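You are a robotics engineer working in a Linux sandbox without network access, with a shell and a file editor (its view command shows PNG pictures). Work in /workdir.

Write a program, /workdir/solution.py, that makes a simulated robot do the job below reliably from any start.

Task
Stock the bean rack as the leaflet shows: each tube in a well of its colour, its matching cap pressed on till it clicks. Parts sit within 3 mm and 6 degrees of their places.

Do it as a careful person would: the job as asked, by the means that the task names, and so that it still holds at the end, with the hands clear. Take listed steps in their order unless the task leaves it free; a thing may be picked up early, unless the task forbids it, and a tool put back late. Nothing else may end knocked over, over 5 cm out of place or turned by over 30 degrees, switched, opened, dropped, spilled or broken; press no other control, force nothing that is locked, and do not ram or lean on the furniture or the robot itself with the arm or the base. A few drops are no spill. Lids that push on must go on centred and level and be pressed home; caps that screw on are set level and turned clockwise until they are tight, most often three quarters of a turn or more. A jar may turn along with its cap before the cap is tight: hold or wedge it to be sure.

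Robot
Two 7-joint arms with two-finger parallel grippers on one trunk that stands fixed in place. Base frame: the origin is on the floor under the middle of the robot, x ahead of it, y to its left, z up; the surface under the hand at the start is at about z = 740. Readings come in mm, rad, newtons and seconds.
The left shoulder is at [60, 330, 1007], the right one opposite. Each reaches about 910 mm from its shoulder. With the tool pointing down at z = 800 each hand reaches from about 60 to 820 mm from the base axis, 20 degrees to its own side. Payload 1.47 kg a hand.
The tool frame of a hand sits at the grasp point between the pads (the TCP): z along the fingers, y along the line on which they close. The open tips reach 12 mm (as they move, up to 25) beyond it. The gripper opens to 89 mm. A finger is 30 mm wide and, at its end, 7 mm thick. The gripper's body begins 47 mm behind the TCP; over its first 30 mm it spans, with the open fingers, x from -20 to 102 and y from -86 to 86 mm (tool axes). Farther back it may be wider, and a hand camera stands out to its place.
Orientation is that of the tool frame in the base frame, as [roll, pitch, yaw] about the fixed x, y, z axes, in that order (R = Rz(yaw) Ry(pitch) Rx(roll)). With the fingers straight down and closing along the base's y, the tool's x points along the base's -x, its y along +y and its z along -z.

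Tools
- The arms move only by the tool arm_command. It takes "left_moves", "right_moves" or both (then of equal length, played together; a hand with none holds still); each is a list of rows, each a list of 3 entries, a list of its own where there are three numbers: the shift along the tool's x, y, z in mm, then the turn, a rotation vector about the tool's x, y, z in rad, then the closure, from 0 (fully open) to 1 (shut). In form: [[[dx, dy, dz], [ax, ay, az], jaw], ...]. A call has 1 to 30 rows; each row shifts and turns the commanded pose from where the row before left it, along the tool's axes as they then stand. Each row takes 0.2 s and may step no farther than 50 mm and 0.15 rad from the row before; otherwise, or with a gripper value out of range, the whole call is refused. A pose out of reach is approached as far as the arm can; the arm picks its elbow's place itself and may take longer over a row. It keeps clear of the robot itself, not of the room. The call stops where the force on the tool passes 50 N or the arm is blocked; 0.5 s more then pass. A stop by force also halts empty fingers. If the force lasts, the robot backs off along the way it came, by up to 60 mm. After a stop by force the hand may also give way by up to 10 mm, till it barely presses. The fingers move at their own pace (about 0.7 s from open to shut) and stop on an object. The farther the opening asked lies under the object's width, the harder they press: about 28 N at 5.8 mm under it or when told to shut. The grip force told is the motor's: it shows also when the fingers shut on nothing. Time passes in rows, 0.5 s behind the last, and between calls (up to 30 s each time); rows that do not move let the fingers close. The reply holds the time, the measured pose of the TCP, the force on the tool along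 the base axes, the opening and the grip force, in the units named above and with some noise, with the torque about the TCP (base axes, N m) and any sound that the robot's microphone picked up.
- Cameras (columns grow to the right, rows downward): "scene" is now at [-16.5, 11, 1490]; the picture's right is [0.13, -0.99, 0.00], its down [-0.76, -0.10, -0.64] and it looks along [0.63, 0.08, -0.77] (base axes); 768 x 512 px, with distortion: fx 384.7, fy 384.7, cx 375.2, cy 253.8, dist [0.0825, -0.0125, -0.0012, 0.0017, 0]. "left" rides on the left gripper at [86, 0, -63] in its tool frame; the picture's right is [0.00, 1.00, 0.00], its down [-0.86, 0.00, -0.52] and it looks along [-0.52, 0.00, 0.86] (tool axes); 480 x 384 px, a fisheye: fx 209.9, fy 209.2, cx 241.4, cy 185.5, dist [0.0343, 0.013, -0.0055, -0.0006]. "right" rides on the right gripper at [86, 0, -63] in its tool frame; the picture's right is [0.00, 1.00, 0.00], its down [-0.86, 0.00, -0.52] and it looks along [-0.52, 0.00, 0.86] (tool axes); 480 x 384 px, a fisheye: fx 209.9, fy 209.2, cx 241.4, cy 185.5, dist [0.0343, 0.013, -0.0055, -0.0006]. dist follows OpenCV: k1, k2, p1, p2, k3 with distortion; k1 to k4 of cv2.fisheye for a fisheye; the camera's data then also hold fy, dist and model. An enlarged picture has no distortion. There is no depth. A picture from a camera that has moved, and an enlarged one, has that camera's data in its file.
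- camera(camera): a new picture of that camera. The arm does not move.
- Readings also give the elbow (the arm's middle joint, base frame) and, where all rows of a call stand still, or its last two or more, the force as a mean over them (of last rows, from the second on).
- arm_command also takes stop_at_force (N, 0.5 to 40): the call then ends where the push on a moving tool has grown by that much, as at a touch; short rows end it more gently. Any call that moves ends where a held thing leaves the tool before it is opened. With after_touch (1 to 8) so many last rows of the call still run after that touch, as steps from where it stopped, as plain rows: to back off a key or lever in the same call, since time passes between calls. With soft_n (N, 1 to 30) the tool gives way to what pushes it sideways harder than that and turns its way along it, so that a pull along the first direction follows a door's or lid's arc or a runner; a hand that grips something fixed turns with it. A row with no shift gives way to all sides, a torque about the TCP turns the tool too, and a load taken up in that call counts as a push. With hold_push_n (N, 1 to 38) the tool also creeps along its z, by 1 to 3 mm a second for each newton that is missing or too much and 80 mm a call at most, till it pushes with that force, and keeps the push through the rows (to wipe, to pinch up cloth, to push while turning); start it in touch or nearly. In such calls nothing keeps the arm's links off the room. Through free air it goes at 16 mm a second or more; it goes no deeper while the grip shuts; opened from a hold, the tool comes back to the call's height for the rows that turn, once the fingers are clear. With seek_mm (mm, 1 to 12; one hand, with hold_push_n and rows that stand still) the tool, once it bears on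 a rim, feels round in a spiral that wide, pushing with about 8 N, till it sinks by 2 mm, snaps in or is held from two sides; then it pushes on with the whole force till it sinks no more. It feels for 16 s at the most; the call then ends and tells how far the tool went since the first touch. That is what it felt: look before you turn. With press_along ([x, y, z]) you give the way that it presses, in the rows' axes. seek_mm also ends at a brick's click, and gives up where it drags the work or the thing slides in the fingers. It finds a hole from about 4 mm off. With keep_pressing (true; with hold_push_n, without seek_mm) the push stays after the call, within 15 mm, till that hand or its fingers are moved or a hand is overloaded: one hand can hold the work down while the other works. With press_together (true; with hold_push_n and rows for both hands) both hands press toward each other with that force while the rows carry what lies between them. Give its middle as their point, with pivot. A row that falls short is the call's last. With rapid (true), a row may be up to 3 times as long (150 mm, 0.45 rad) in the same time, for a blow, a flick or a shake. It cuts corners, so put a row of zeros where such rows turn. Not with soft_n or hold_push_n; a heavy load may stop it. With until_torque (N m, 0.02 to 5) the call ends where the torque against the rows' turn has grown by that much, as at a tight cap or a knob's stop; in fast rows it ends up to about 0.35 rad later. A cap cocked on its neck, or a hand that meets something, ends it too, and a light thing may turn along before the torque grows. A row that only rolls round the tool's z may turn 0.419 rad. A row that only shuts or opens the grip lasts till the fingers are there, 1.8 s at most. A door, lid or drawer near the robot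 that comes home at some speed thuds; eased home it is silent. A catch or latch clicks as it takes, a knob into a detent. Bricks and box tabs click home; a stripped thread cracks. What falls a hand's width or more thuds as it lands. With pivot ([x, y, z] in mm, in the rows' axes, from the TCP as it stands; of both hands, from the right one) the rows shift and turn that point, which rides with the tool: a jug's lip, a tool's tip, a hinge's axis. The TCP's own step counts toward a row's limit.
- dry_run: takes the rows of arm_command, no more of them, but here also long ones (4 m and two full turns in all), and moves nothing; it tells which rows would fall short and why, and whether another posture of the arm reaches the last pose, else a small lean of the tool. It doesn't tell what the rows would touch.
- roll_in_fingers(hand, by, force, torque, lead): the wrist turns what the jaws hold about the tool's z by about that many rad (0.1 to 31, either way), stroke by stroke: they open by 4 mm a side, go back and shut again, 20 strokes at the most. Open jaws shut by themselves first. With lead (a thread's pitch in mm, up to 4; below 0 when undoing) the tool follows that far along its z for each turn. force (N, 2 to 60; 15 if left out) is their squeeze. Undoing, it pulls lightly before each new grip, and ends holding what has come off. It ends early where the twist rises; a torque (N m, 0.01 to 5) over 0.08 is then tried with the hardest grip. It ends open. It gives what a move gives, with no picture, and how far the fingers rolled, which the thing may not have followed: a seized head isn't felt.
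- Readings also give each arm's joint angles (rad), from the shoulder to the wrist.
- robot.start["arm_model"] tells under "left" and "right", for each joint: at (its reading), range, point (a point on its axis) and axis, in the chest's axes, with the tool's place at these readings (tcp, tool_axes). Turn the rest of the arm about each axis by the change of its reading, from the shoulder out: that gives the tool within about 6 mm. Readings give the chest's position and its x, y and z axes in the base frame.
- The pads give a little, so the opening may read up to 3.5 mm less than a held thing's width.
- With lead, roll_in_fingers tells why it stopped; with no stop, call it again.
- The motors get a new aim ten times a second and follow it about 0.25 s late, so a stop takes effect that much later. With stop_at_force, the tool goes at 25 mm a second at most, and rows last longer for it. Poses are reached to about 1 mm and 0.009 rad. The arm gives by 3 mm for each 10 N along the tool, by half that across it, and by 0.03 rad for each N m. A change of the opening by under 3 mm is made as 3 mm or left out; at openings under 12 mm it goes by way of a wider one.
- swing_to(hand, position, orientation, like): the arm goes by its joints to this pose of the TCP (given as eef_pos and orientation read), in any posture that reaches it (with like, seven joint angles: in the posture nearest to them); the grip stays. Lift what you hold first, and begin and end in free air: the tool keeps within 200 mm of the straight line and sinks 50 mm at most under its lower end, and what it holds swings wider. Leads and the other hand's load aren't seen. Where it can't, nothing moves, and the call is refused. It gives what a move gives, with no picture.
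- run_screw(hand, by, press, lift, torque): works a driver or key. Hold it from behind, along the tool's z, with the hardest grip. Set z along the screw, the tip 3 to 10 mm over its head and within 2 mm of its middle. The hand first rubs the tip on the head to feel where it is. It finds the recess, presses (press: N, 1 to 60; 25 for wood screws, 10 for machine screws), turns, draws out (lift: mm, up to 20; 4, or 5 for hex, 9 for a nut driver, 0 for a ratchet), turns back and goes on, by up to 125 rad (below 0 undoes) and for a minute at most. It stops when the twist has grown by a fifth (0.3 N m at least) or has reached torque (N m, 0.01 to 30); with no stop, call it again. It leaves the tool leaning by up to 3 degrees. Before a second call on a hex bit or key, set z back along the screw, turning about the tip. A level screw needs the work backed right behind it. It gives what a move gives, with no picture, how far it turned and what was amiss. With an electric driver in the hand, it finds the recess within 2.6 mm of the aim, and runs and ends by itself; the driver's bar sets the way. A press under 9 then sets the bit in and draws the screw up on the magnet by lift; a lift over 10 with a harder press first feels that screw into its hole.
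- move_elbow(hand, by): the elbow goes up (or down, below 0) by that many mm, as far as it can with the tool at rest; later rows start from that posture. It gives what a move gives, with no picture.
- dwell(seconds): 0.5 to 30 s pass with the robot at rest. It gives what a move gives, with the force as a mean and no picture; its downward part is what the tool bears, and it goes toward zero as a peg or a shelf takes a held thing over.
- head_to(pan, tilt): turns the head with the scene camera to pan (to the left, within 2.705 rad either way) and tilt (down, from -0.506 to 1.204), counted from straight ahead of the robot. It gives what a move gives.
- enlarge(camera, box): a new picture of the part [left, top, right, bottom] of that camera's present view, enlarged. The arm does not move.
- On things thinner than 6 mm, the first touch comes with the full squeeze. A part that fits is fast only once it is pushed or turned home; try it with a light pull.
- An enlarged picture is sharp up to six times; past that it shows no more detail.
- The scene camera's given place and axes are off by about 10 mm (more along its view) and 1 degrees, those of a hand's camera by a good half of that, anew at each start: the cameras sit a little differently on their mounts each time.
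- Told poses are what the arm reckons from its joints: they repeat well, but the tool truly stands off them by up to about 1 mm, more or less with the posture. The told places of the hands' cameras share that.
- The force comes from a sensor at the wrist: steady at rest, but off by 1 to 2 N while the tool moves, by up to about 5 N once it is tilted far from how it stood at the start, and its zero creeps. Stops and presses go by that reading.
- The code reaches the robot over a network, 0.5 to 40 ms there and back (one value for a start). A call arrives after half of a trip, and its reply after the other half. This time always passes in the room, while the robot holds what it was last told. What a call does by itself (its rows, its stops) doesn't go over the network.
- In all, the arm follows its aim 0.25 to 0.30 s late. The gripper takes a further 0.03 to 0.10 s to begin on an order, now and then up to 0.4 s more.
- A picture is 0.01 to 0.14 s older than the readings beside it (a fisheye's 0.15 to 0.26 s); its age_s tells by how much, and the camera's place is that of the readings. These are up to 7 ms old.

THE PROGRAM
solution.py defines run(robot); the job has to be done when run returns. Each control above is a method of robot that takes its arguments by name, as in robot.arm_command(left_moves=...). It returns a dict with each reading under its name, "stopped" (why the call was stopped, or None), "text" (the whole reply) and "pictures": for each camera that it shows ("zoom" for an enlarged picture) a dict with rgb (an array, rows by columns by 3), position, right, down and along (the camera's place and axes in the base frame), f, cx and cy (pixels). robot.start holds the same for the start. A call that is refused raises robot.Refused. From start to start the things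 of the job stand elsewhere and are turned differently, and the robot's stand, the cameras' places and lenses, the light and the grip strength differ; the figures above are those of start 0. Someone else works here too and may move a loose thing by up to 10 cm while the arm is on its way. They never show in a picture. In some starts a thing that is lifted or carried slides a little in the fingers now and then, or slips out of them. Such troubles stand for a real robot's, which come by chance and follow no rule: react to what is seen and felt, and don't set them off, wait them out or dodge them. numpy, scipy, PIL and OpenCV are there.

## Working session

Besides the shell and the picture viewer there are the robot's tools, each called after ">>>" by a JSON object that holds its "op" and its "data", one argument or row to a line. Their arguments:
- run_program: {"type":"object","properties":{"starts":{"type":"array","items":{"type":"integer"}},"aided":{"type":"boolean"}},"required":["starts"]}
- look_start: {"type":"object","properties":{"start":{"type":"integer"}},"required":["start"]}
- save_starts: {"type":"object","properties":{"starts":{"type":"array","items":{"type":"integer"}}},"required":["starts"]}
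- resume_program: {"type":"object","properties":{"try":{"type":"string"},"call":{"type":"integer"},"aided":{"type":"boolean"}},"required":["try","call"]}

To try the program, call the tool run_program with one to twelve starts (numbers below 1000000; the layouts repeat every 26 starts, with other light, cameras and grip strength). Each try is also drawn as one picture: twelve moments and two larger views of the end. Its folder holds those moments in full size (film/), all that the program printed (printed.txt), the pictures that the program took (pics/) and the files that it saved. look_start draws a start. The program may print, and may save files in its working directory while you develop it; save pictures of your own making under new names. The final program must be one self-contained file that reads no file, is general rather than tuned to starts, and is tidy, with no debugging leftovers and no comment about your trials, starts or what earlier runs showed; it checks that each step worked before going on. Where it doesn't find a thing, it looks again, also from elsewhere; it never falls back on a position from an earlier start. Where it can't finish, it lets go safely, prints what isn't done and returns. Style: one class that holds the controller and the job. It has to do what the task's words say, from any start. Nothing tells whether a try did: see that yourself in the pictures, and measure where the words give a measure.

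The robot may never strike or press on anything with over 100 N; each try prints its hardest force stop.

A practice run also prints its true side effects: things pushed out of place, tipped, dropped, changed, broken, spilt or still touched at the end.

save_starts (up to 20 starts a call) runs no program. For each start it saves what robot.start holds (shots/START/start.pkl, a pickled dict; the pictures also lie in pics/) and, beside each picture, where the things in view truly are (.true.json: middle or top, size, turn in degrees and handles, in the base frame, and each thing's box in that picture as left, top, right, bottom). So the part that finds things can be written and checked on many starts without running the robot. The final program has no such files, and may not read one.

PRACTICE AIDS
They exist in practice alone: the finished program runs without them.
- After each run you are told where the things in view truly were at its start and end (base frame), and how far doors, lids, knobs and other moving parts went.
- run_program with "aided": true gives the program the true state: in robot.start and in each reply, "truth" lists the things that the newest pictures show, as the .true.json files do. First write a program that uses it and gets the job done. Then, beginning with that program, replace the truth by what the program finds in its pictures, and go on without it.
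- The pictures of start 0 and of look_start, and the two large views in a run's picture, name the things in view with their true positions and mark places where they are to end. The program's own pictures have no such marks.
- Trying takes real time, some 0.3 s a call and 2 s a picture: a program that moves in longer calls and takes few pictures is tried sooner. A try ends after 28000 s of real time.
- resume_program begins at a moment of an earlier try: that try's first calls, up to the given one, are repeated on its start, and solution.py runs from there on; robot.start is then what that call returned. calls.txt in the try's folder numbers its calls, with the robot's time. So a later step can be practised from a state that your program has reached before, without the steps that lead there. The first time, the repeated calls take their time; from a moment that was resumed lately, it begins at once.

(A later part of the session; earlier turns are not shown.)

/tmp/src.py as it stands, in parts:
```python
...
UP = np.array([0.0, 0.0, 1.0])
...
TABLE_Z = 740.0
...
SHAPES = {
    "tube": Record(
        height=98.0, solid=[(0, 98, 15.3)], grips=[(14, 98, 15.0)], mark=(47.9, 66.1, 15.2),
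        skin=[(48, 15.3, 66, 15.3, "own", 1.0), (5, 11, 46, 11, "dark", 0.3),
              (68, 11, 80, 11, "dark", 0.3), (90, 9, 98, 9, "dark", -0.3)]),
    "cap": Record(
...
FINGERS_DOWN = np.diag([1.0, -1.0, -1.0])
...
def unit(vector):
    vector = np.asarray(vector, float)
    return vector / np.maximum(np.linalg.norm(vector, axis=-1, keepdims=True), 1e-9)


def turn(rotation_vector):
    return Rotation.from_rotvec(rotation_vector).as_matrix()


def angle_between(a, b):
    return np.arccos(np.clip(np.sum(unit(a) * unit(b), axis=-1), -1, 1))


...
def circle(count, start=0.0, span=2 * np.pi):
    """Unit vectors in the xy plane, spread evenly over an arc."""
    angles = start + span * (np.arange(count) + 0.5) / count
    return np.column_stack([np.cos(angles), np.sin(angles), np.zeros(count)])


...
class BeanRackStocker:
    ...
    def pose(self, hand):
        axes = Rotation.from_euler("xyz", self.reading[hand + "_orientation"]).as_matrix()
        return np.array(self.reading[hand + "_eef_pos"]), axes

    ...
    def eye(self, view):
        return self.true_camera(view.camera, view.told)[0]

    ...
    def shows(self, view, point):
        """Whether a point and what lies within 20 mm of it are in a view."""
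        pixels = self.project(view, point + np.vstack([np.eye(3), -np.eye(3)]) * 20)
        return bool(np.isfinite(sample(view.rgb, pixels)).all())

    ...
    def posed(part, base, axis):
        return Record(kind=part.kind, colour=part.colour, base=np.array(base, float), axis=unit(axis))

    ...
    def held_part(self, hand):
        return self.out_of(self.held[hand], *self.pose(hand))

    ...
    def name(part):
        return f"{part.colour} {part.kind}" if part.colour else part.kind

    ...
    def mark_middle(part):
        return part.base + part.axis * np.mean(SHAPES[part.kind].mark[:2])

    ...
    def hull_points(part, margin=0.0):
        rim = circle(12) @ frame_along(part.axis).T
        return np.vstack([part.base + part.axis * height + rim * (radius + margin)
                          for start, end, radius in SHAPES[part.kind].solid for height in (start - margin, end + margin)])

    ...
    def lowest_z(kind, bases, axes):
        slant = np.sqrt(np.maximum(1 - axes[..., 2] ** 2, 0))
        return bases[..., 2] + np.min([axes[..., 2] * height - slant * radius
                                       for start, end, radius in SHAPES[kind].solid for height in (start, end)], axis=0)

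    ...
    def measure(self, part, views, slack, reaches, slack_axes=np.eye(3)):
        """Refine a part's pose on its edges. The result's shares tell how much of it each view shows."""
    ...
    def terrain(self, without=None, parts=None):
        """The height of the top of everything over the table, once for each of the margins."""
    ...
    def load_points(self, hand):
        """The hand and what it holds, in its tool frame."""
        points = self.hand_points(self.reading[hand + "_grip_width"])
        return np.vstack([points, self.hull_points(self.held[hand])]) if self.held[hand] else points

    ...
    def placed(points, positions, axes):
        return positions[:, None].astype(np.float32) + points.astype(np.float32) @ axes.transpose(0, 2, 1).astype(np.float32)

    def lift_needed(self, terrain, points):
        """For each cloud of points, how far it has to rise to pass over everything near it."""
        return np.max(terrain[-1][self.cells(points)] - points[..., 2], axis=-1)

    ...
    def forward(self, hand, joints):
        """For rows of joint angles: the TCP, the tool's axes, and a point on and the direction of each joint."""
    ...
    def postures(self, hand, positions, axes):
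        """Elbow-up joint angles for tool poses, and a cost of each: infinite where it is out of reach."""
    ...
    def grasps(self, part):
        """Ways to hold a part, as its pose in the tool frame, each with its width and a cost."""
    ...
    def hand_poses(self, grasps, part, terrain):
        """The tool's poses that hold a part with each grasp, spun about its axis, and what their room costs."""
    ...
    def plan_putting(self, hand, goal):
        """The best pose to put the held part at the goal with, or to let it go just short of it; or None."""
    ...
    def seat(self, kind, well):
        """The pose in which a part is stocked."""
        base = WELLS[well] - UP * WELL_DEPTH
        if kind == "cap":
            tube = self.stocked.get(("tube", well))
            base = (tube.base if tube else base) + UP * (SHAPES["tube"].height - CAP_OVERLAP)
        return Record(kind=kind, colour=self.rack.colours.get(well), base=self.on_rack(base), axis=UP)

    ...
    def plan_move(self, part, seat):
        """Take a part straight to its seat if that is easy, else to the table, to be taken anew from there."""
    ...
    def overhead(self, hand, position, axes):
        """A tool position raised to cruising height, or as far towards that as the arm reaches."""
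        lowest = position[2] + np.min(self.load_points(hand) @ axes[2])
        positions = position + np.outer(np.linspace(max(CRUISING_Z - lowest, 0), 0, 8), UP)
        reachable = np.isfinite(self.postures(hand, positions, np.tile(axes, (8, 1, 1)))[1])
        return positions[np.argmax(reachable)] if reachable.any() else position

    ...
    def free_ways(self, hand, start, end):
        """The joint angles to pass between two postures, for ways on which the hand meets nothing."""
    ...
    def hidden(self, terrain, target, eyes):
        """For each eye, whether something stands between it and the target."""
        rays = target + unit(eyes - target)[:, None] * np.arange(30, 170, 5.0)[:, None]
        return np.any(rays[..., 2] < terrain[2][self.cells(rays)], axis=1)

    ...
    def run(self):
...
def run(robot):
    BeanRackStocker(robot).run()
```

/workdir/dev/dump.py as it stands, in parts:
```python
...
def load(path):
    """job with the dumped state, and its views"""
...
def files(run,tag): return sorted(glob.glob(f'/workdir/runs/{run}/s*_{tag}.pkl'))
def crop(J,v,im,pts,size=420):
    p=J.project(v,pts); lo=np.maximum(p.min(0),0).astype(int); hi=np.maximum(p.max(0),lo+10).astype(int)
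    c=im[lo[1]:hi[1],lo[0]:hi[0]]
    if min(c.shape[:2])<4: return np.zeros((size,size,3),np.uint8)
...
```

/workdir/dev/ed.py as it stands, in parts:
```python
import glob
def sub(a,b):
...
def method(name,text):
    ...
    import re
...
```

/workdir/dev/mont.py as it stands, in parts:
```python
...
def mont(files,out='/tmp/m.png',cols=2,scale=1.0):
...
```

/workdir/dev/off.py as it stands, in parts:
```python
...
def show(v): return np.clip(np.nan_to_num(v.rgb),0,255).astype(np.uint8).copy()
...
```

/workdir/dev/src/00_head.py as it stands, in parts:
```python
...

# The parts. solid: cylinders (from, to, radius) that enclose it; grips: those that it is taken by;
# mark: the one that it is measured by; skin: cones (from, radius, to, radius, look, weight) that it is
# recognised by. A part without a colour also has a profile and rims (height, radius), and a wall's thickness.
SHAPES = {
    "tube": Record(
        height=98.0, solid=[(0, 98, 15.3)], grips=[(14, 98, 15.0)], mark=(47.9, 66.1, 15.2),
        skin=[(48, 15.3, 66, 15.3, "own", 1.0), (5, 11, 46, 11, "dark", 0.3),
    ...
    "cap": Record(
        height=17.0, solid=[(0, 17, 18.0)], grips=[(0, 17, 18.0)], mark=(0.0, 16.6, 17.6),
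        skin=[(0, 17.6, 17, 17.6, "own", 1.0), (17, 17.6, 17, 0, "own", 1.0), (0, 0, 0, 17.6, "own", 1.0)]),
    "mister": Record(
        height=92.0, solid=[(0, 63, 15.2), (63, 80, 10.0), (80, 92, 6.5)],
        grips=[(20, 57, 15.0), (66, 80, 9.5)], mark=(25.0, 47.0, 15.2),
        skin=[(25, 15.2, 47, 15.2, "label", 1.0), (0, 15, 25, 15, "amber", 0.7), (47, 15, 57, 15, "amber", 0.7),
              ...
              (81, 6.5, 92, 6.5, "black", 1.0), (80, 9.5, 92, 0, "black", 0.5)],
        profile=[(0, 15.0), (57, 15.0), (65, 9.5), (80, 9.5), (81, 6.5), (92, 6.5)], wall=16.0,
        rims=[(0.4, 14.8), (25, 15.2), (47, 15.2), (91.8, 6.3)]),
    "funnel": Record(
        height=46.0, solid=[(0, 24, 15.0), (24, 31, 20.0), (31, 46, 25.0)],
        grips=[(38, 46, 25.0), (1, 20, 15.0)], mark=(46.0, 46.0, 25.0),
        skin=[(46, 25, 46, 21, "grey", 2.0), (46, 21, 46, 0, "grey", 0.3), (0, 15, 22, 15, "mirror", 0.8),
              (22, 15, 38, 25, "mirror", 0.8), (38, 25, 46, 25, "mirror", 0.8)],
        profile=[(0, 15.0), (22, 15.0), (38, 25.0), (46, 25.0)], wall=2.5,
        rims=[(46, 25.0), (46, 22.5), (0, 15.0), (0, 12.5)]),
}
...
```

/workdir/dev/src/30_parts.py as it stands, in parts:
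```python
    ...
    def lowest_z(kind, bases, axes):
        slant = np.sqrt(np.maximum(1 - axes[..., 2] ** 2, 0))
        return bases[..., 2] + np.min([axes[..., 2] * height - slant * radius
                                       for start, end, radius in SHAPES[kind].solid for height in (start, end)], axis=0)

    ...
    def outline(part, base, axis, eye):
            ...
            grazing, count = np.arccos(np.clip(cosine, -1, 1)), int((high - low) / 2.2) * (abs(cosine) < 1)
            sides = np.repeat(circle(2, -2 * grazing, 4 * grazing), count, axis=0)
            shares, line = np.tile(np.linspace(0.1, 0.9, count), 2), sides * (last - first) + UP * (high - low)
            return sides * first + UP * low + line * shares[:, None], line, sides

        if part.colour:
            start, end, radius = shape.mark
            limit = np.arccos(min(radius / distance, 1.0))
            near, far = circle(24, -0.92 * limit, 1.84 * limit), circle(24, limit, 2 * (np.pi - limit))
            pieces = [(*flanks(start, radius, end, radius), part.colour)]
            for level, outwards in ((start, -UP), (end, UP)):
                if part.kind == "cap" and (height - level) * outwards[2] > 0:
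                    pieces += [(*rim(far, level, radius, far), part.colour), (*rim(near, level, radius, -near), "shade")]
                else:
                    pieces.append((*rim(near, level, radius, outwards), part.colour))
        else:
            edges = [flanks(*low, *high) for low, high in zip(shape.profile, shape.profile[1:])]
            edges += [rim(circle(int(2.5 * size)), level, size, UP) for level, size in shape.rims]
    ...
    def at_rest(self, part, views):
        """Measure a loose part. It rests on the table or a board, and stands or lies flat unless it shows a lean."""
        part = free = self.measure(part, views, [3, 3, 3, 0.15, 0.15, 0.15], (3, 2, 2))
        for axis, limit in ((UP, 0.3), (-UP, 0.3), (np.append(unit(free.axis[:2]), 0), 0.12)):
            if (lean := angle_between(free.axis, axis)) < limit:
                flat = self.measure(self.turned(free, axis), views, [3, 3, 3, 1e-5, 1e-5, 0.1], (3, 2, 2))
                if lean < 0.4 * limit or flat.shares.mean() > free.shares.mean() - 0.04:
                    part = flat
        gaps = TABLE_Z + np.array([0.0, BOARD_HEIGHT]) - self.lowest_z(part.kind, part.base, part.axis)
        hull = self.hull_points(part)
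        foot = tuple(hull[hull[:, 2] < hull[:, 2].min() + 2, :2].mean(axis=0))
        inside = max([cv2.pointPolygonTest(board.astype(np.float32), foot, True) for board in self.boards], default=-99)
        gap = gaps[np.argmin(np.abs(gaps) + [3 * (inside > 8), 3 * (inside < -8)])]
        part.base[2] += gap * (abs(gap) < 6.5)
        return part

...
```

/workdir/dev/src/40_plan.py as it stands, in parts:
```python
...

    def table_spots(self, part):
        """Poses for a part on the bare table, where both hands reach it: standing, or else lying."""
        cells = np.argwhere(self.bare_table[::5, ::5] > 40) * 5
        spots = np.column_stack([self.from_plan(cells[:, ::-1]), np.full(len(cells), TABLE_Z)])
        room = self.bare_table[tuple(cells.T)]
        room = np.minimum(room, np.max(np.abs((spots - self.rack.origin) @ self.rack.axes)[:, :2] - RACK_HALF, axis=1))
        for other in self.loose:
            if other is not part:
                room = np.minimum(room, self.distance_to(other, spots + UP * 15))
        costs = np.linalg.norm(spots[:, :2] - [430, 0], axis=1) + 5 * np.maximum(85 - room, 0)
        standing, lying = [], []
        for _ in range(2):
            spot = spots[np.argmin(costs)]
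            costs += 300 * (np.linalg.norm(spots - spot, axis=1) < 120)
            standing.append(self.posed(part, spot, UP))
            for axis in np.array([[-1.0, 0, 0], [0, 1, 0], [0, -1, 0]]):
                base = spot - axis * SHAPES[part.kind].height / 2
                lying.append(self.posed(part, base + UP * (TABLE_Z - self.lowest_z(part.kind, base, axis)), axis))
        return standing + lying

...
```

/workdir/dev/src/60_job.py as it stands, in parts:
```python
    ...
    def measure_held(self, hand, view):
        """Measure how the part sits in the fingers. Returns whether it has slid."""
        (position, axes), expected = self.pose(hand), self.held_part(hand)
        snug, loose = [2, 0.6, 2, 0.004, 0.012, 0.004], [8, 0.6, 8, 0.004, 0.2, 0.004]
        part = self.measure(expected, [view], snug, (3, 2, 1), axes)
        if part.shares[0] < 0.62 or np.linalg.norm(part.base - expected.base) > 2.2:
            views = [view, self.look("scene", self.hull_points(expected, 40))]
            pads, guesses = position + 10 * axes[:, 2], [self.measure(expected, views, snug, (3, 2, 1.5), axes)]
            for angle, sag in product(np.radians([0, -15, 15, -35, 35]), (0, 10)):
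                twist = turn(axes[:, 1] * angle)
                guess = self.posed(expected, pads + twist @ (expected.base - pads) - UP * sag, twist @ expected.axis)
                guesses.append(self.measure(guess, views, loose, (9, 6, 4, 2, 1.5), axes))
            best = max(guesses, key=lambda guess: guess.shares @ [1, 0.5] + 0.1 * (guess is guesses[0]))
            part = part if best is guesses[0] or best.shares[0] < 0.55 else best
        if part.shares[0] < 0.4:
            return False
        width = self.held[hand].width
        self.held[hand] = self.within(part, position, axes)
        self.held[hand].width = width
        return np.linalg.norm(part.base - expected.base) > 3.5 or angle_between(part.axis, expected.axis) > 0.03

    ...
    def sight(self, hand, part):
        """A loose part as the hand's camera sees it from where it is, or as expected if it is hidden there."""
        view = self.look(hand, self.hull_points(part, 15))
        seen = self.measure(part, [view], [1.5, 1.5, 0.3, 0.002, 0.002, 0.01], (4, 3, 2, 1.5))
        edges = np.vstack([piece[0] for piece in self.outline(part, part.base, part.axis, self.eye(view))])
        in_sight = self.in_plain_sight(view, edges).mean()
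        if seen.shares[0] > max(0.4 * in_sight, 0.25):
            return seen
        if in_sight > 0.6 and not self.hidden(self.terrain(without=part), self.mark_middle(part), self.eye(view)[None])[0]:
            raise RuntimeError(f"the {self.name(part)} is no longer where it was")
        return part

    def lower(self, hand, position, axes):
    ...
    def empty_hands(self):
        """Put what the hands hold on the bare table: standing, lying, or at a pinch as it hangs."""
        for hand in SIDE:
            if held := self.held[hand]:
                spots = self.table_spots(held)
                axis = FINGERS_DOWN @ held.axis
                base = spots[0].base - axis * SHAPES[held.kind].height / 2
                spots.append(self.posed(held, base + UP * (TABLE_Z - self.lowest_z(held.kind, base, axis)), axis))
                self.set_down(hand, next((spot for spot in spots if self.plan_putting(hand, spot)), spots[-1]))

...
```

View /tmp/m.png

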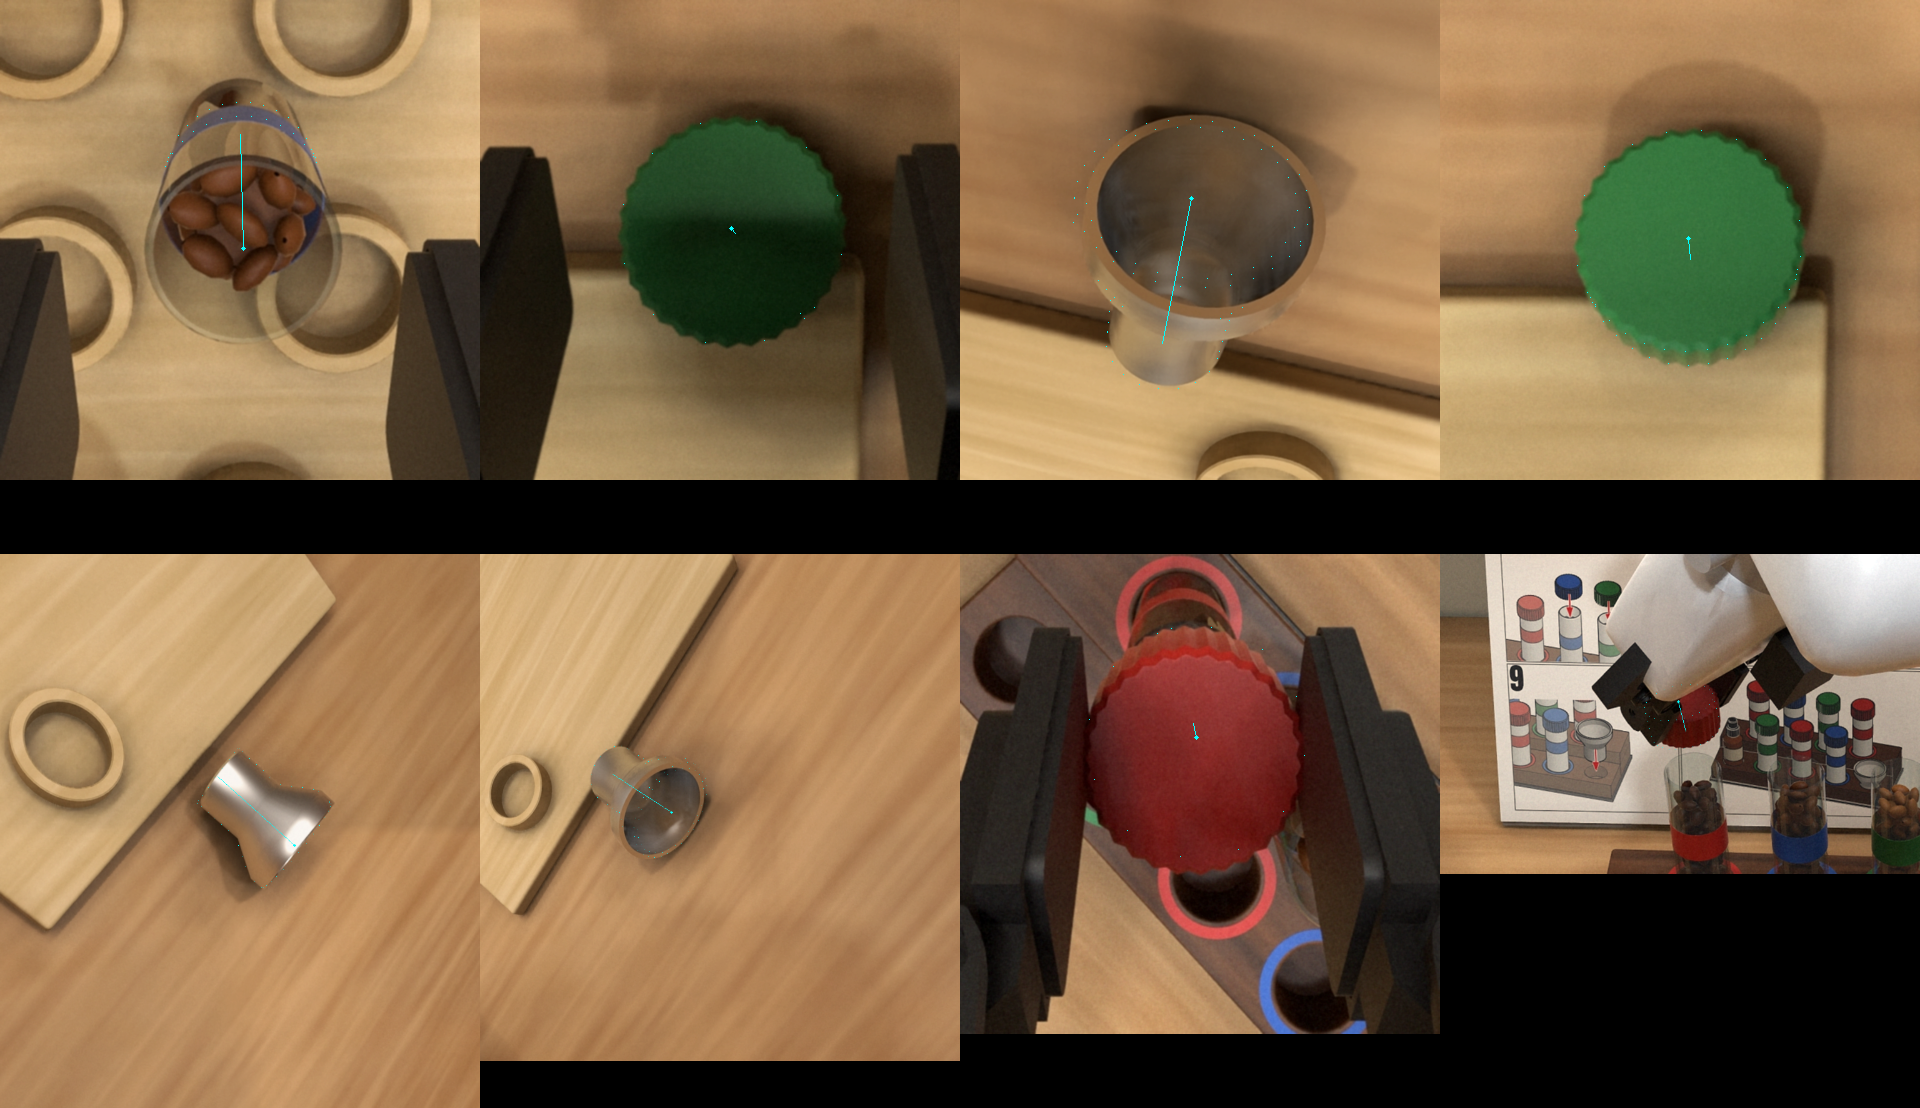

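```bash
cd /workdir/dev && python3 - <<'EOF'
from ed import *
sub('''        if seen.shares[0] > max(0.4 * in_sight, 0.25):
            return seen
        if in_sight > 0.6 and not self.hidden(self.terrain(without=part), self.mark_middle(part), self.eye(view)[None])[0]:
            raise RuntimeError(f"the {self.name(part)} is no longer where it was")
        return part
''','''        if seen.shares[0] < 0.25 * in_sight - 0.05:
            if not self.hidden(self.terrain(without=part), self.mark_middle(part), self.eye(view)[None])[0]:
                raise RuntimeError(f"the {self.name(part)} is no longer where it was")
        return seen if seen.shares[0] > 0.45 else part
''')
sub('''            near, far = circle(24, -0.92 * limit, 1.84 * limit), circle(24, limit, 2 * (np.pi - limit))
''','''            count = int(16 * limit) + 2
            near, far = circle(count, -0.92 * limit, 1.84 * limit), circle(52 - count, limit, 2 * (np.pi - limit))
''')
sub('''        return bases[..., 2] + np.min([axes[..., 2] * height - slant * radius
                                       for start, end, radius in SHAPES[kind].solid for height in (start, end)], axis=0)''',
'''        return bases[..., 2] + np.min([axes[..., 2] * height - slant * radius for height, radius in SHAPES[kind].profile], axis=0)''')
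sub('''# The parts. solid: cylinders (from, to, radius) that enclose it; grips: those that it is taken by;
# mark: the one that it is measured by; skin: cones (from, radius, to, radius, look, weight) that it is
# recognised by. A part without a colour also has a profile and rims (height, radius), and a wall's thickness.''',
'''# The parts. profile: its corners (height, radius); slope: that of its axis when it lies on its side;
# solid: cylinders (from, to, radius) that enclose it; grips: those that it is taken by; mark: the one that it is
# measured by; skin: cones (from, radius, to, radius, look, weight) that it is recognised by.
# A part without a colour also has rims (height, radius) that show as edges, and a wall's thickness.''')
sub('''        height=98.0, solid=[(0, 98, 15.3)], grips''','''        height=98.0, profile=[(0, 15.3), (98, 15.3)], slope=0.0,
        solid=[(0, 98, 15.3)], grips''')
sub('''        height=17.0, solid=[(0, 17, 18.0)], grips''','''        height=17.0, profile=[(0, 18.0), (17, 18.0)], slope=0.0,
        solid=[(0, 17, 18.0)], grips''')
sub('''        height=92.0, solid=[(0, 63, 15.2), (63, 80, 10.0), (80, 92, 6.5)],
        grips=[(20, 57, 15.0), (66, 80, 9.5)], mark=(25.0, 47.0, 15.2),''','''        height=92.0, profile=[(0, 15.0), (57, 15.0), (65, 9.5), (80, 9.5), (81, 6.5), (92, 6.5)], slope=0.0,
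        solid=[(0, 63, 15.2), (63, 80, 10.0), (80, 92, 6.5)], grips=[(20, 57, 15.0), (66, 80, 9.5)], mark=(25.0, 47.0, 15.2),''')
sub('''        profile=[(0, 15.0), (57, 15.0), (65, 9.5), (80, 9.5), (81, 6.5), (92, 6.5)], wall=16.0,
        rims=[(0.4, 14.8), (25, 15.2), (47, 15.2), (91.8, 6.3)]),''','''        rims=[(0.4, 14.8), (25, 15.2), (47, 15.2), (91.8, 6.3)], wall=16.0),''')
sub('''        height=46.0, solid=[(0, 24, 15.0), (24, 31, 20.0), (31, 46, 25.0)],
        grips=[(38, 46, 25.0), (1, 20, 15.0)], mark=(46.0, 46.0, 25.0),''','''        height=46.0, profile=[(0, 15.0), (22, 15.0), (38, 25.0), (46, 25.0)], slope=0.263,
        solid=[(0, 24, 15.0), (24, 31, 20.0), (31, 46, 25.0)], grips=[(38, 46, 25.0), (1, 20, 15.0)], mark=(46.0, 46.0, 25.0),''')
sub('''        profile=[(0, 15.0), (22, 15.0), (38, 25.0), (46, 25.0)], wall=2.5,
        rims=[(46, 25.0), (46, 22.5), (0, 15.0), (0, 12.5)]),''','''        rims=[(46, 25.0), (46, 22.5), (0, 15.0), (0, 12.5)], wall=2.5),''')
sub('''        for axis, limit in ((UP, 0.3), (-UP, 0.3), (np.append(unit(free.axis[:2]), 0), 0.12)):''',
'''        slope = SHAPES[part.kind].slope
        for axis, limit in ((UP, 0.3), (-UP, 0.3), (unit([*unit(free.axis[:2]), slope]), 0.12 + slope / 2)):''')
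sub('''            for axis in np.array([[-1.0, 0, 0], [0, 1, 0], [0, -1, 0]]):
                base = spot - axis * SHAPES[part.kind].height / 2
                lying.append(self.posed(part, base + UP * (TABLE_Z - self.lowest_z(part.kind, base, axis)), axis))
''','''            lying += [self.laid(part, spot, unit([*way, SHAPES[part.kind].slope])) for way in ((-1, 0), (0, 1), (0, -1))]
''')
sub('''    def table_spots(self, part):''','''    def laid(self, part, spot, axis):
        """A part with this axis that touches the table, its middle over the spot."""
        base = spot - axis * SHAPES[part.kind].height / 2
        return self.posed(part, base + UP * (TABLE_Z - self.lowest_z(part.kind, base, axis)), axis)

    def table_spots(self, part):''')
sub('''                axis = FINGERS_DOWN @ held.axis
                base = spots[0].base - axis * SHAPES[held.kind].height / 2
                spots.append(self.posed(held, base + UP * (TABLE_Z - self.lowest_z(held.kind, base, axis)), axis))
''','''                spots.append(self.laid(held, spots[0].base, FINGERS_DOWN @ held.axis))
''')
EOF
cat > t17.py <<'EOF'
from dump import *
import re
kind=sys.argv[1]
for f in files(sys.argv[2] if len(sys.argv)>2 else '014_start*','held'):
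    st=pickle.load(open(f,'rb')); hand=st[1][0]['camera']; h=st[0]['held'][hand]
    if h.kind!=kind: continue
    n=int(f.split('/s')[-1][:4]); run=f.split('/')[3]
    l=[l for l in open(os.path.dirname(f)+'/out.txt') if l.startswith('%4d '%n) and 'measure_held' in l][0]
    m=re.search(r'\[(.*?)\] t([\d.]+) sh.*err\[(.*?)\] tt(\d+)',l)
    if not m: continue
    J,V=load(f); (position,axes),expected=J.pose(hand),J.held_part(hand)
    centre=np.array(m[1].split(),float)+expected.axis*SHAPES[kind].height/2-np.array(m[3].split(),float)
    def d(p): return 'sh%.2f e%-18s t%4.1f'%(p.shares[0],((p.base+p.axis*SHAPES[kind].height/2-centre)@axes).round(1),np.degrees(angle_between(p.axis,UP)))
    p=J.measure(expected,V,[2,0.6,2,0.004,0.012,0.004],(3,2,1),axes)
    p2=J.measure(expected,V,[2,0.6,2,0.004,0.012,0.004],(3,2,1.5),axes)
    pads,guesses=position+10*axes[:,2],[]
    for angle,sag in product(np.radians([0,-15,15,-35,35]),(0,10)):
        twist=turn(axes[:,1]*angle)
        guess=J.posed(expected,pads+twist@(expected.base-pads)-UP*sag,twist@expected.axis)
        guesses.append(J.measure(guess,V,[8,0.6,8,0.004,0.2,0.004],(9,6,4,2,1.5),axes))
    guesses.sort(key=lambda g:-g.shares[0])
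    print(run[4:],n,h.colour,'lean %3.0f'%np.degrees(np.arctan2(h.axis[0],-h.axis[2])),'tt%s'%m[4],'|',d(p),'%.2f'%p2.shares[0],'| wide',d(guesses[0]))
EOF
python3 t17.py cap | awk 'NR%2==1 || /tt[2-9]|tt1[0-9]/' | head -70
```

```text
start11 350 red lean  32 tt0 | sh0.55 e[-1.9  0.1  0.5]   t 0.3 0.77 | wide sh0.81 e[-1.9 -0.1  0.7]   t 4.0
start11 355 red lean  44 tt12 | sh0.46 e[-2.  -0.7  0.8]   t 0.2 0.57 | wide sh0.76 e[-1.6 -0.9  0.5]   t15.8
start11 363 red lean  43 tt12 | sh0.23 e[-0.9 -0.4  2.7]   t 0.7 0.23 | wide sh0.80 e[-0.8 -0.7  0.2]   t16.8
start11 378 red lean  26 tt9 | sh0.62 e[-0.6 -0.5 -0.5]   t 0.3 0.76 | wide sh0.89 e[-4.2 -0.6 -0.6]   t34.6
start11 446 red lean -10 tt1 | sh0.79 e[-1.   0.8  0.1]   t 0.5 0.88 | wide sh0.90 e[-1.3  0.9  0.5]   t 1.8
start11 515 red lean  20 tt0 | sh0.72 e[-1.3 -0.3  0.1]   t 0.1 0.74 | wide sh0.88 e[ 1.9 -0.4 -1. ]   t21.1
start11 673 green lean  20 tt0 | sh0.64 e[-0.8 -0.6  0.1]   t 0.1 0.72 | wide sh0.80 e[-1.1 -0.6  0.1]   t 3.9
start11 1195 green lean  20 tt0 | sh0.73 e[-1.6 -0.4  0.1]   t 0.2 0.73 | wide sh0.70 e[-2.2 -0.4  0.6]   t 1.7
start11 1255 red lean  10 tt0 | sh0.76 e[-1.6 -0.6  0.1]   t 0.1 0.85 | wide sh0.92 e[-1.6 -0.6  0.2]   t 0.1
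start11 1319 blue lean -32 tt0 | sh0.76 e[-1.3 -0.4 -0.3]   t 0.4 0.79 | wide sh0.79 e[-2.1 -0.3  0.6]   t 1.2
start11 1360 blue lean  -0 tt0 | sh0.79 e[-0.8 -0.2  0. ]   t 0.1 0.90 | wide sh0.93 e[-1.6 -0.2  0.7]   t 1.0
start12 513 red lean  -0 tt2 | sh0.66 e[-0.5 -0.2  0.8]   t 0.0 0.70 | wide sh0.81 e[-1.6 -0.2  2. ]   t 3.1
start12 545 red lean -32 tt0 | sh0.73 e[-0.4  0.2 -0.1]   t 0.2 0.93 | wide sh0.89 e[-1.2  0.2  1. ]   t 1.5
start12 610 red lean -20 tt6 | sh0.48 e[-1.4 -0.8  0.1]   t 0.2 0.59 | wide sh0.80 e[-1.1 -0.5  0.6]   t 4.0
start12 615 red lean -24 tt3 | sh0.77 e[-0.   0.8 -0.4]   t 0.1 0.87 | wide sh0.90 e[ 0.4  0.9 -0.9]   t 0.5
start12 645 red lean   0 tt0 | sh0.78 e[0.2 0.7 0.6]      t 0.4 0.88 | wide sh0.91 e[-0.7  0.7  1.4]   t 1.6
start12 770 green lean   0 tt1 | sh0.81 e[0.3 0.  0.9]      t 0.2 0.89 | wide sh0.89 e[0.2 0.1 1. ]      t 0.6
start12 810 green lean   0 tt0 | sh0.69 e[-0.3  0.3  1. ]   t 0.4 0.73 | wide sh0.72 e[-0.7  0.3  1.4]   t 1.4
start12 1431 green lean  58 tt12 | sh0.79 e[-0.6 -0.  -0.7]   t 0.1 0.89 | wide sh0.89 e[-0.6 -0.  -0.7]   t 0.4
start12 1471 green lean  10 tt0 | sh0.78 e[-0.5 -0.5  0.6]   t 0.3 0.80 | wide sh0.81 e[ 0.4 -0.6 -0.2]   t34.9
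start12 1528 red lean  10 tt0 | sh0.76 e[ 0.1  0.8 -0.3]   t 0.6 0.83 | wide sh0.87 e[-0.1  0.7 -0.1]   t 1.4
start12 1595 blue lean   0 tt0 | sh0.74 e[-0.7 -0.3  0.4]   t 0.3 0.78 | wide sh0.79 e[-1.  -0.3  0.7]   t 1.0
start3 507 red lean   0 tt0 | sh0.83 e[-0.7 -1.1 -0. ]   t 0.3 0.87 | wide sh0.87 e[-1.1 -1.1  0.4]   t 1.6
start3 631 red lean  20 tt0 | sh0.71 e[ 0.1 -0.9  0. ]   t 0.2 0.75 | wide sh0.85 e[ 2.9 -0.9 -1.1]   t16.8
start3 765 green lean  20 tt0 | sh0.70 e[-0.2 -0.3 -0.5]   t 0.3 0.80 | wide sh0.80 e[-0.1 -0.3 -0.6]   t 0.6
start3 1151 green lean   0 tt0 | sh0.74 e[-0.7 -0.7  0.3]   t 0.3 0.73 | wide sh0.76 e[-1.5 -0.7  1. ]   t 1.9
start3 1216 red lean  20 tt0 | sh0.72 e[-0.1 -0.6 -0.9]   t 0.1 0.70 | wide sh0.83 e[ 2.5 -0.6 -1.8]   t17.7
start3 1277 blue lean  10 tt0 | sh0.78 e[-0.4 -0.3 -0.5]   t 0.4 0.86 | wide sh0.88 e[-1.3 -0.4  0.2]   t 1.9
start30 126 red lean  55 tt90 | sh0.85 e[-0.3 -1.2 -1. ]   t90.0 0.90 | wide sh0.95 e[ 0.2 -1.3 -1.3]   t88.3
start30 160 red lean -124 tt179 | sh0.82 e[ 1.5 -1.4  1.1]   t179.8 0.91 | wide sh0.96 e[ 1.  -1.4  1.7]   t179.4
start6 308 red lean   0 tt0 | sh0.81 e[-0.5 -1.2  0.1]   t 0.2 0.82 | wide sh0.84 e[-0.6 -1.2  0.3]   t 1.2
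start6 371 red lean  -0 tt0 | sh0.79 e[-0.1  0.4  0.2]   t 0.3 0.85 | wide sh0.83 e[-0.8  0.4  0.8]   t 1.6
start6 497 green lean  -0 tt0 | sh0.70 e[-0.   0.1  0.7]   t 0.3 0.73 | wide sh0.74 e[-0.6  0.2  1.2]   t 1.3
start6 920 green lean  -0 tt0 | sh0.73 e[ 1.  -0.2  0.5]   t 0.2 0.83 | wide sh0.85 e[ 0.3 -0.3  1.2]   t 1.2
start6 984 red lean  -0 tt0 | sh0.84 e[-0.2  0.4  0.1]   t 0.1 0.94 | wide sh0.96 e[-0.3  0.5  0.2]   t 0.5
start6 1051 blue lean   0 tt0 | sh0.63 e[ 0.4 -0.5  0.2]   t 0.2 0.71 | wide sh0.73 e[-0.4 -0.6  1. ]   t 1.6
start9 387 red lean   0 tt0 | sh0.87 e[-0.1  0.4 -0.6]   t 0.4 0.89 | wide sh0.91 e[-0.8  0.3 -0. ]   t 1.6
start9 453 red lean  10 tt0 | sh0.80 e[-0.5  0.4  0.1]   t 0.3 0.82 | wide sh0.92 e[ 2.4  0.6 -0.5]   t28.0
start9 587 green lean   0 tt1 | sh0.67 e[0.  0.2 0.6]      t 0.5 0.72 | wide sh0.76 e[-0.3  0.1  1. ]   t 2.4
start9 627 green lean   0 tt0 | sh0.78 e[-0.4  0.6  0.4]   t 0.5 0.79 | wide sh0.80 e[-1.2  0.6  1.1]   t 1.5
start9 1030 green lean   0 tt0 | sh0.80 e[-0.2 -0.1  0.2]   t 0.3 0.80 | wide sh0.80 e[-0.8 -0.1  0.7]   t 1.2
start9 1090 blue lean   0 tt0 | sh0.76 e[-1.1 -0.   0.4]   t 0.6 0.83 | wide sh0.81 e[-2.  -0.   1.1]   t 2.0
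```

```bash
cd /workdir/dev && python3 - <<'EOF'
from ed import *
sub('''            best = max(guesses, key=lambda guess: guess.shares @ [1, 0.5] + 0.1 * (guess is guesses[0]))
''','''            merits = [guess.shares @ [1, 0.5] - 0.7 * angle_between(guess.axis, expected.axis) for guess in guesses]
            best = guesses[np.argmax(merits) * (max(merits) > merits[0] + 0.08)]
''')
EOF
grep -B8 "no free way" ../runs/014_start6/out.txt | head -12 | cut -c1-200; grep -B6 -A8 "SLID" ../runs/014_start6/out.txt | cut -c1-200;  grep -B3 "FAIL cap 5" ../runs/014_start9/out.txt | cut -c1-200; sed -n 1,22p ../runs/014_start9/out.txt | cut -c1-150
```

```text
 723  750.4     rack left [0.07 0.14] h 0.02 [0.69]
 723  750.4     seen_at red tube [551.5  90.5 750.2] t0.0 sh[0.73] err[0.5 0.5 0.2] tt0 dtool [-0.35  0.24 -0.27] dang 0.0
 723  750.4 ===== tube 7 try 0 cpu 104 rss 388
 735  758.5 inspect left blue tube [735.  306.1 755.3] t90.0 sh[0.95 0.95] err[0.  0.7 0.3] tt90 moved [-0.1  0.1  0. ] 6
 735  758.5 take left cost 1.9 lean 110 tilt 20 grade 3 lift 108 base [-26.3   0.    9.2] -> [469. -80. 755.] [-1.  0.  0.]
 739  764.2     sight blue tube [734.9 305.9 755.3] t90.0 sh[0.97] err[-0.1  0.4  0.3] tt90 dtool [-0.15  0.17 -0.02] dang 0.2
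 747  776.0     sight blue tube [734.8 306.5 755.2] t90.0 sh[0.97] err[-0.2  0.9  0.2] tt90 dtool [-0.14 -0.52 -0.01] dang 0.1
 752  783.3    held [-26.09  -0.     9.31] w 30.0
 752  783.3 FAIL tube 7 no free way for the arm
Setback: no free way for the arm
 850  898.0 take left cost 0.8 lean 0 tilt 0 grade 4 lift 39 base [ 0.   0.  92.3] -> [498.  91. 750.] [0. 0. 1.]
 854  902.8     sight blue tube [319.4   0.1 740. ] t0.0 sh[0.77] err[-0.6  0.1  0. ] tt0 dtool [-0.36 -0.3  -0.  ] dang 0.0
 858  905.4     sight blue tube [319.4   0.3 740. ] t0.0 sh[0.8] err[-0.6  0.3 -0. ] tt0 dtool [ 0.09 -0.2   0.01] dang 0.0
 861  911.2    held [ 0.17  0.   92.61] w 29.6
 865  917.5     measure_held blue tube [497.1  90.5 874.4] t0.2 sh[0.02] err[-0.1 -0.5 18.4] tt1 dtool [0.89 0.1  0.44] dang 0.0
 867  918.6     measure_held blue tube [497.   90.4 874.3] t0.2 sh[0.03 0.05] err[-0.2 -0.6 18.3] tt1 dtool [0.99 0.09 0.52] dang 0.0
 867  918.6     SLID from blue tube [497.6  91.2 874.8] t0.2 err[ 0.4  0.3 18.8] tt1 to blue tube [498.3  91.5 855.5] t0.5 err[ 1.3  0.9 -0.5] tt1
 871  924.7     measure_held blue tube [497.6  91.  874.4] t0.1 sh[0.84] err[-0.4  0.1 -0.6] tt1 dtool [-0.05  0.11  0.71] dang 0.1
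 873  925.8     rack left [ 0.46 -0.11] h 0.03 [0.95]
 879  931.1     measure_held blue tube [498.1  91.  786.5] t0.1 sh[0.94] err[-0.9  0.2 -0.5] tt1 dtool [-0.09  0.4  -0.2 ] dang 0.1
 879  931.1     rack left [-0.13 -0.38] h 0.03 [0.7]
 885  939.1     tap tube from [-0.33  0.03] at [ 0.17 -0.37 12.08] tool [-0.03  0.4 ] False [0.0, 0.7, -0.7] [-0.1, -0.02, 0.0]
 886  941.5     tap tube from [ 0.17 -0.37] at [ 0.06 -0.27 -0.42] tool [-0.08  0.26] False [-1.0, 1.0, 2.3] [-0.06, 0.01, 0.0]
 893  944.9     rack left [ 0.15 -0.03] h 0.12 [0.72]
 893  944.9     seen_at blue tube [497.5  90.6 750. ] t0.0 sh[0.91] err[-0.5  0.6  0. ] tt0 dtool [-0.71 -0.04 -0.02] dang 0.0
 961 1035.5     rack right [-0.05  0.07] h -0.11 [0.79]
 961 1035.5     seen_at blue tube [657.8 -71.1 750. ] t0.0 sh[0.92] err[-0.3 -0.2 -0. ] tt0 dtool [0.27 0.44 0.04] dang 0.0
 961 1035.5 ===== cap 5 try 0 cpu 231 rss 405
 961 1035.5 FAIL cap 5 no room to take a green cap
  64   42.5 calibrated [608.99 -34.55 740.  ] -9.5 {'scene': array([-2.2 , -4.23, -0.78,  1.16, 13.61, 11.35]), 'left': array([  1.05,   3.74, -12.92,
  72   45.6     rack scene [-0.14  0.07] h -0.07 [0.94]
  99   66.3 survey 16 + 0 boards 2 9 cpu 42 rss 397
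       green cap [ 729.7 -400.1  750. ] t0.0 sh[0.97 0.99 0.99] err[ 0.7 -0.1  0.5] tt0
       blue cap [ 493.8 -315.7  740. ] t0.0 sh[0.95 0.95 0.9 ]
       red cap [ 762.4 -201.2  746.5] t21.2 sh[0.95 0.99 0.99] err[ 0.9  0.5 -0.6] tt24
       blue cap [ 615.4 -209.7  750. ] t0.0 sh[1.   0.78 1.  ] err[0.4 0.3 0.5] tt0
       red cap [ 759.8 -323.9  750. ] t0.0 sh[0.98 1.   0.99] err[0.8 0.1 0.5] tt0
       green cap [ 648.1 -425.   747.6] t24.9 sh[0.87 0.92 0.79] err[ 0.  -0.6  0.3] tt26
       red cap [ 667.5 -347.8  750. ] t0.0 sh[0.97 0.99 0.95] err[0.5 0.2 0.5] tt0
       funnel [ 591.3 -294.8  750. ] t0.0 sh[0.53 0.62 0.64] err[0.3 0.2 0. ] tt0
       blue tube [540.6 375.8 755.3] t90.0 sh[0.8  0.8  0.95] err[-0.2  2.2  0.3] tt90
       mister [754.3 146.2 750. ] t0.0 sh[0.37 0.8  0.87] err[0.3 0.2 0. ] tt0
       blue tube [641.2 379.5 755.3] t90.0 sh[0.25 0.81 0.92] err[1.5 1.5 0.3] tt90
       green tube [596.7 331.1 750. ] t0.0 sh[0.48 0.81 0.77] err[-0.3  1.1  0. ] tt0
       green tube [603.4 157.3 750. ] t0.0 sh[0.81 0.77 0.48] err[0.4 0.3 0. ] tt0
       red tube [682.3 157.  750. ] t0.0 sh[0.81 0.78 0.53] err[ 1.3 -0.   0. ] tt0
       red tube [845.9 371.8 755.3] t90.0 sh[0.58 0.84 0.  ] err[3.2 3.5 0.3] tt90
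       red tube [572.7 259.4 750. ] t0.0 sh[0.78 0.78 0.73] err[0.7 1.4 0. ] tt0
  99   66.3 rack move [0. 0. 0.] 0.0 at [608.86 -34.48 740.  ] -9.4
  99   66.3 ===== tube 0 try 0 cpu 43 rss 397
 112  105.3 inspect left red tube [572.8 258.5 750. ] t0.0 sh[0.77 0.84] err[0.8 0.5 0. ] tt0 moved [ 0.1 -1.   0. ] 16
```

View /workdir/runs/014_start9/film.png

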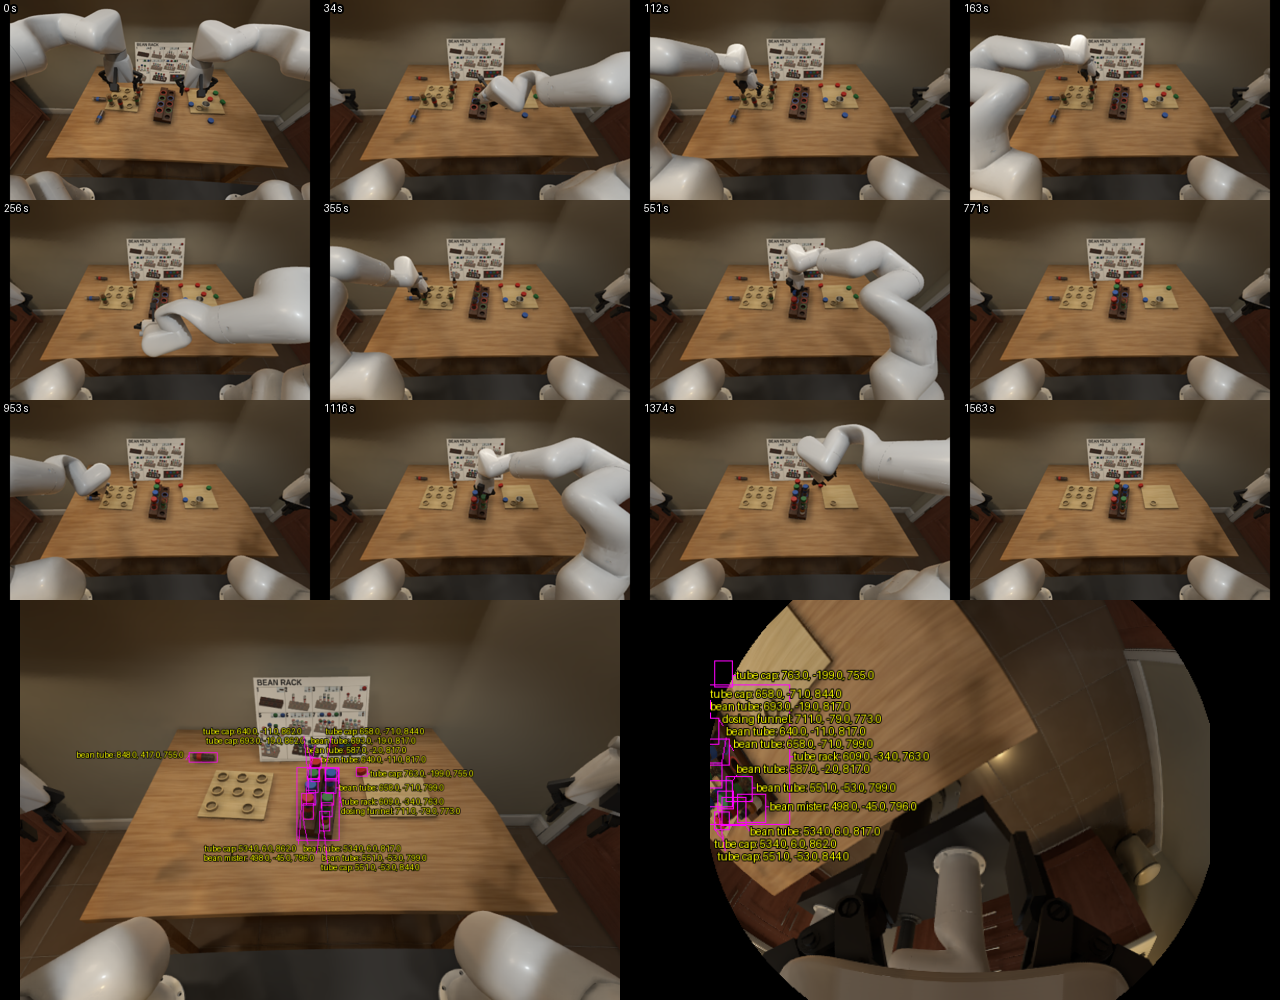

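```bash
cd /workdir/dev && cat > t18.py <<'EOF'
from dump import *
J,_=load('/workdir/runs/014_start6/s0752_fail.pkl'); hand='left'
goal=J.laid(J.held[hand],np.array([420,-80,740.]),np.array([-1.,0,0]))
put=J.plan_putting(hand,goal); print(put)
pos=J.overhead(hand,put.position+UP*put.lift,put.axes); print(pos,J.pose(hand)[0])
start=np.array(J.reading[hand+'_joint angles']); end=J.postures(hand,pos[None],put.axes[None])[0][0]; print(start,end)
print(len(list(J.free_ways(hand,start,end))))
path=np.linspace(start,end,14); T=J.terrain(); print(J.lift_needed(T,J.placed(J.load_points(hand),*J.forward(hand,path)[:2])))
print(J.forward(hand,path)[0])
J,_=load('/workdir/runs/014_start9/s0961_fail.pkl')
for p in J.loose:
    if p.kind=='cap':
        pl=J.plan_move(p,J.seat('cap',5)); print(J.name(p),p.base,p.axis,pl and (pl.cost,pl.goal.base))
EOF
python3 t18.py; sed -n 745,756p ../runs/014_start6/calls.txt | cut -c1-260
```

```text
namespace(position=array([447.67, -80.  , 772.97]), axes=array([[-0.94,  0.  , -0.34],
       [-0.  ,  1.  ,  0.  ],
       [ 0.34,  0.  , -0.94]]), lift=np.float64(39.0), short=0)
[447.67 -80.   907.45] [755.9 305.9 906.6]
[ 0.03  0.59  0.01  1.52 -0.02  0.69  0.04] [ 0.72  0.59  0.    1.38  0.23  1.44 -2.48]
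1
[ -34.     64.17   35.1    -8.03  -59.14  -36.2    51.03   51.1    27.69   27.24   25.92  -18.68  -46.07 -112.2 ]
[[755.4  305.87 906.64]
 [744.2  268.42 903.04]
 [730.59 231.62 899.97]
 [714.63 195.65 897.45]
 [696.38 160.71 895.51]
 [675.91 126.97 894.18]
 [653.33  94.62 893.48]
 [628.75  63.83 893.43]
 [602.3   34.75 894.04]
 [574.13   7.55 895.32]
 [544.4  -17.64 897.3 ]
 [513.29 -40.7  899.98]
 [480.98 -61.52 903.36]
 [447.67 -80.   907.45]]
green cap [ 729.47 -399.92  750.  ] [-0.  0.  1.] None
blue cap [ 615.31 -209.15  750.  ] [0. 0. 1.] (np.float64(1.4403386991956304), array([550.33, -52.96, 836.5 ]))
red cap [ 761.27 -201.43  747.  ] [0.2  0.33 0.92] (np.float64(2.899622558734564), array([390.,  10., 740.]))
745 775.0 s arm_command
746 776.0 s dwell
747 776.0 s enlarge
748 778.4 s arm_command
749 779.1 s arm_command
750 779.9 s arm_command
751 780.8 s arm_command
752 783.3 s arm_command
753 785.8 s swing_to
754 786.8 s dwell
755 786.8 s enlarge
756 786.9 s enlarge
```

```bash
cd /workdir/dev && cat > t18.py <<'EOF'
from dump import *
J,_=load('/workdir/runs/014_start9/s0961_fail.pkl')
print(np.array(J.collars).round(),[b.round() for b in J.boards])
for p in J.loose: print(J.name(p),p.base,p.axis,p.support)
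p=[p for p in J.loose if J.name(p)=='green cap'][0]
G=J.grasps(p); T=J.terrain(without=p); P=J.hand_poses(G,p,T); print((P.grades>0).sum())
EOF
python3 t18.py
```

```text
[[ 586.  210.]
 [ 588. -260.]
 [ 598.  332.]
 [ 656.  182.]
 [ 662.  254.]
 [ 668.  326.]
 [ 726.  176.]
 [ 732.  248.]
 [ 738. -398.]
 [ 738.  320.]] [array([[ 768., -418.],
       [ 552., -418.],
       [ 552., -202.],
       [ 768., -202.]]), array([[762., 139.],
       [547., 154.],
       [562., 369.],
       [777., 354.]])]
green cap [ 729.47 -399.92  750.  ] [-0.  0.  1.] 0.9825581395348837
funnel [ 590.93 -294.81  750.  ] [-0. -0.  1.] 0.9006622516556291
blue cap [ 615.31 -209.15  750.  ] [0. 0. 1.] 0.9534883720930233
red cap [ 761.27 -201.43  747.  ] [0.2  0.33 0.92] 0.9709302325581395
mister [754.52 146.44 750.  ] [-0. -0.  1.] 0.876052125614185
red tube [845.53 372.25 755.3 ] [0.1  0.99 0.  ] 0.71875
0
```

```bash
cd /workdir/dev && cat > v12.py <<'EOF'
from dump import *
ims=[]
for f in files('014_start30','flip'):
    J,V=load(f); p=J.loose[-1]
    for v in V: ims.append(crop(J,v,show(v),J.hull_points(p,10),300))
J,V=load(files('014_start30','survey')[-1])
for p in J.loose:
    if p.base[0]<400:
        print(J.name(p),p.base,p.axis,p.shares,p.score)
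        for v in V:
            if J.shows(v,p.base): ims.append(crop(J,v,show(v),J.hull_points(p,10),300))
mont(ims,cols=6)
EOF
python3 v12.py
```

```text
red cap [348.61   0.83 757.  ] [-0.  0. -1.] [0.34 1.   1.  ] 2402.2879954241607
blue cap [ 351.08 -112.2   757.  ] [-0. -0. -1.] [0.48 0.99 0.76] 2533.4334583336495
```

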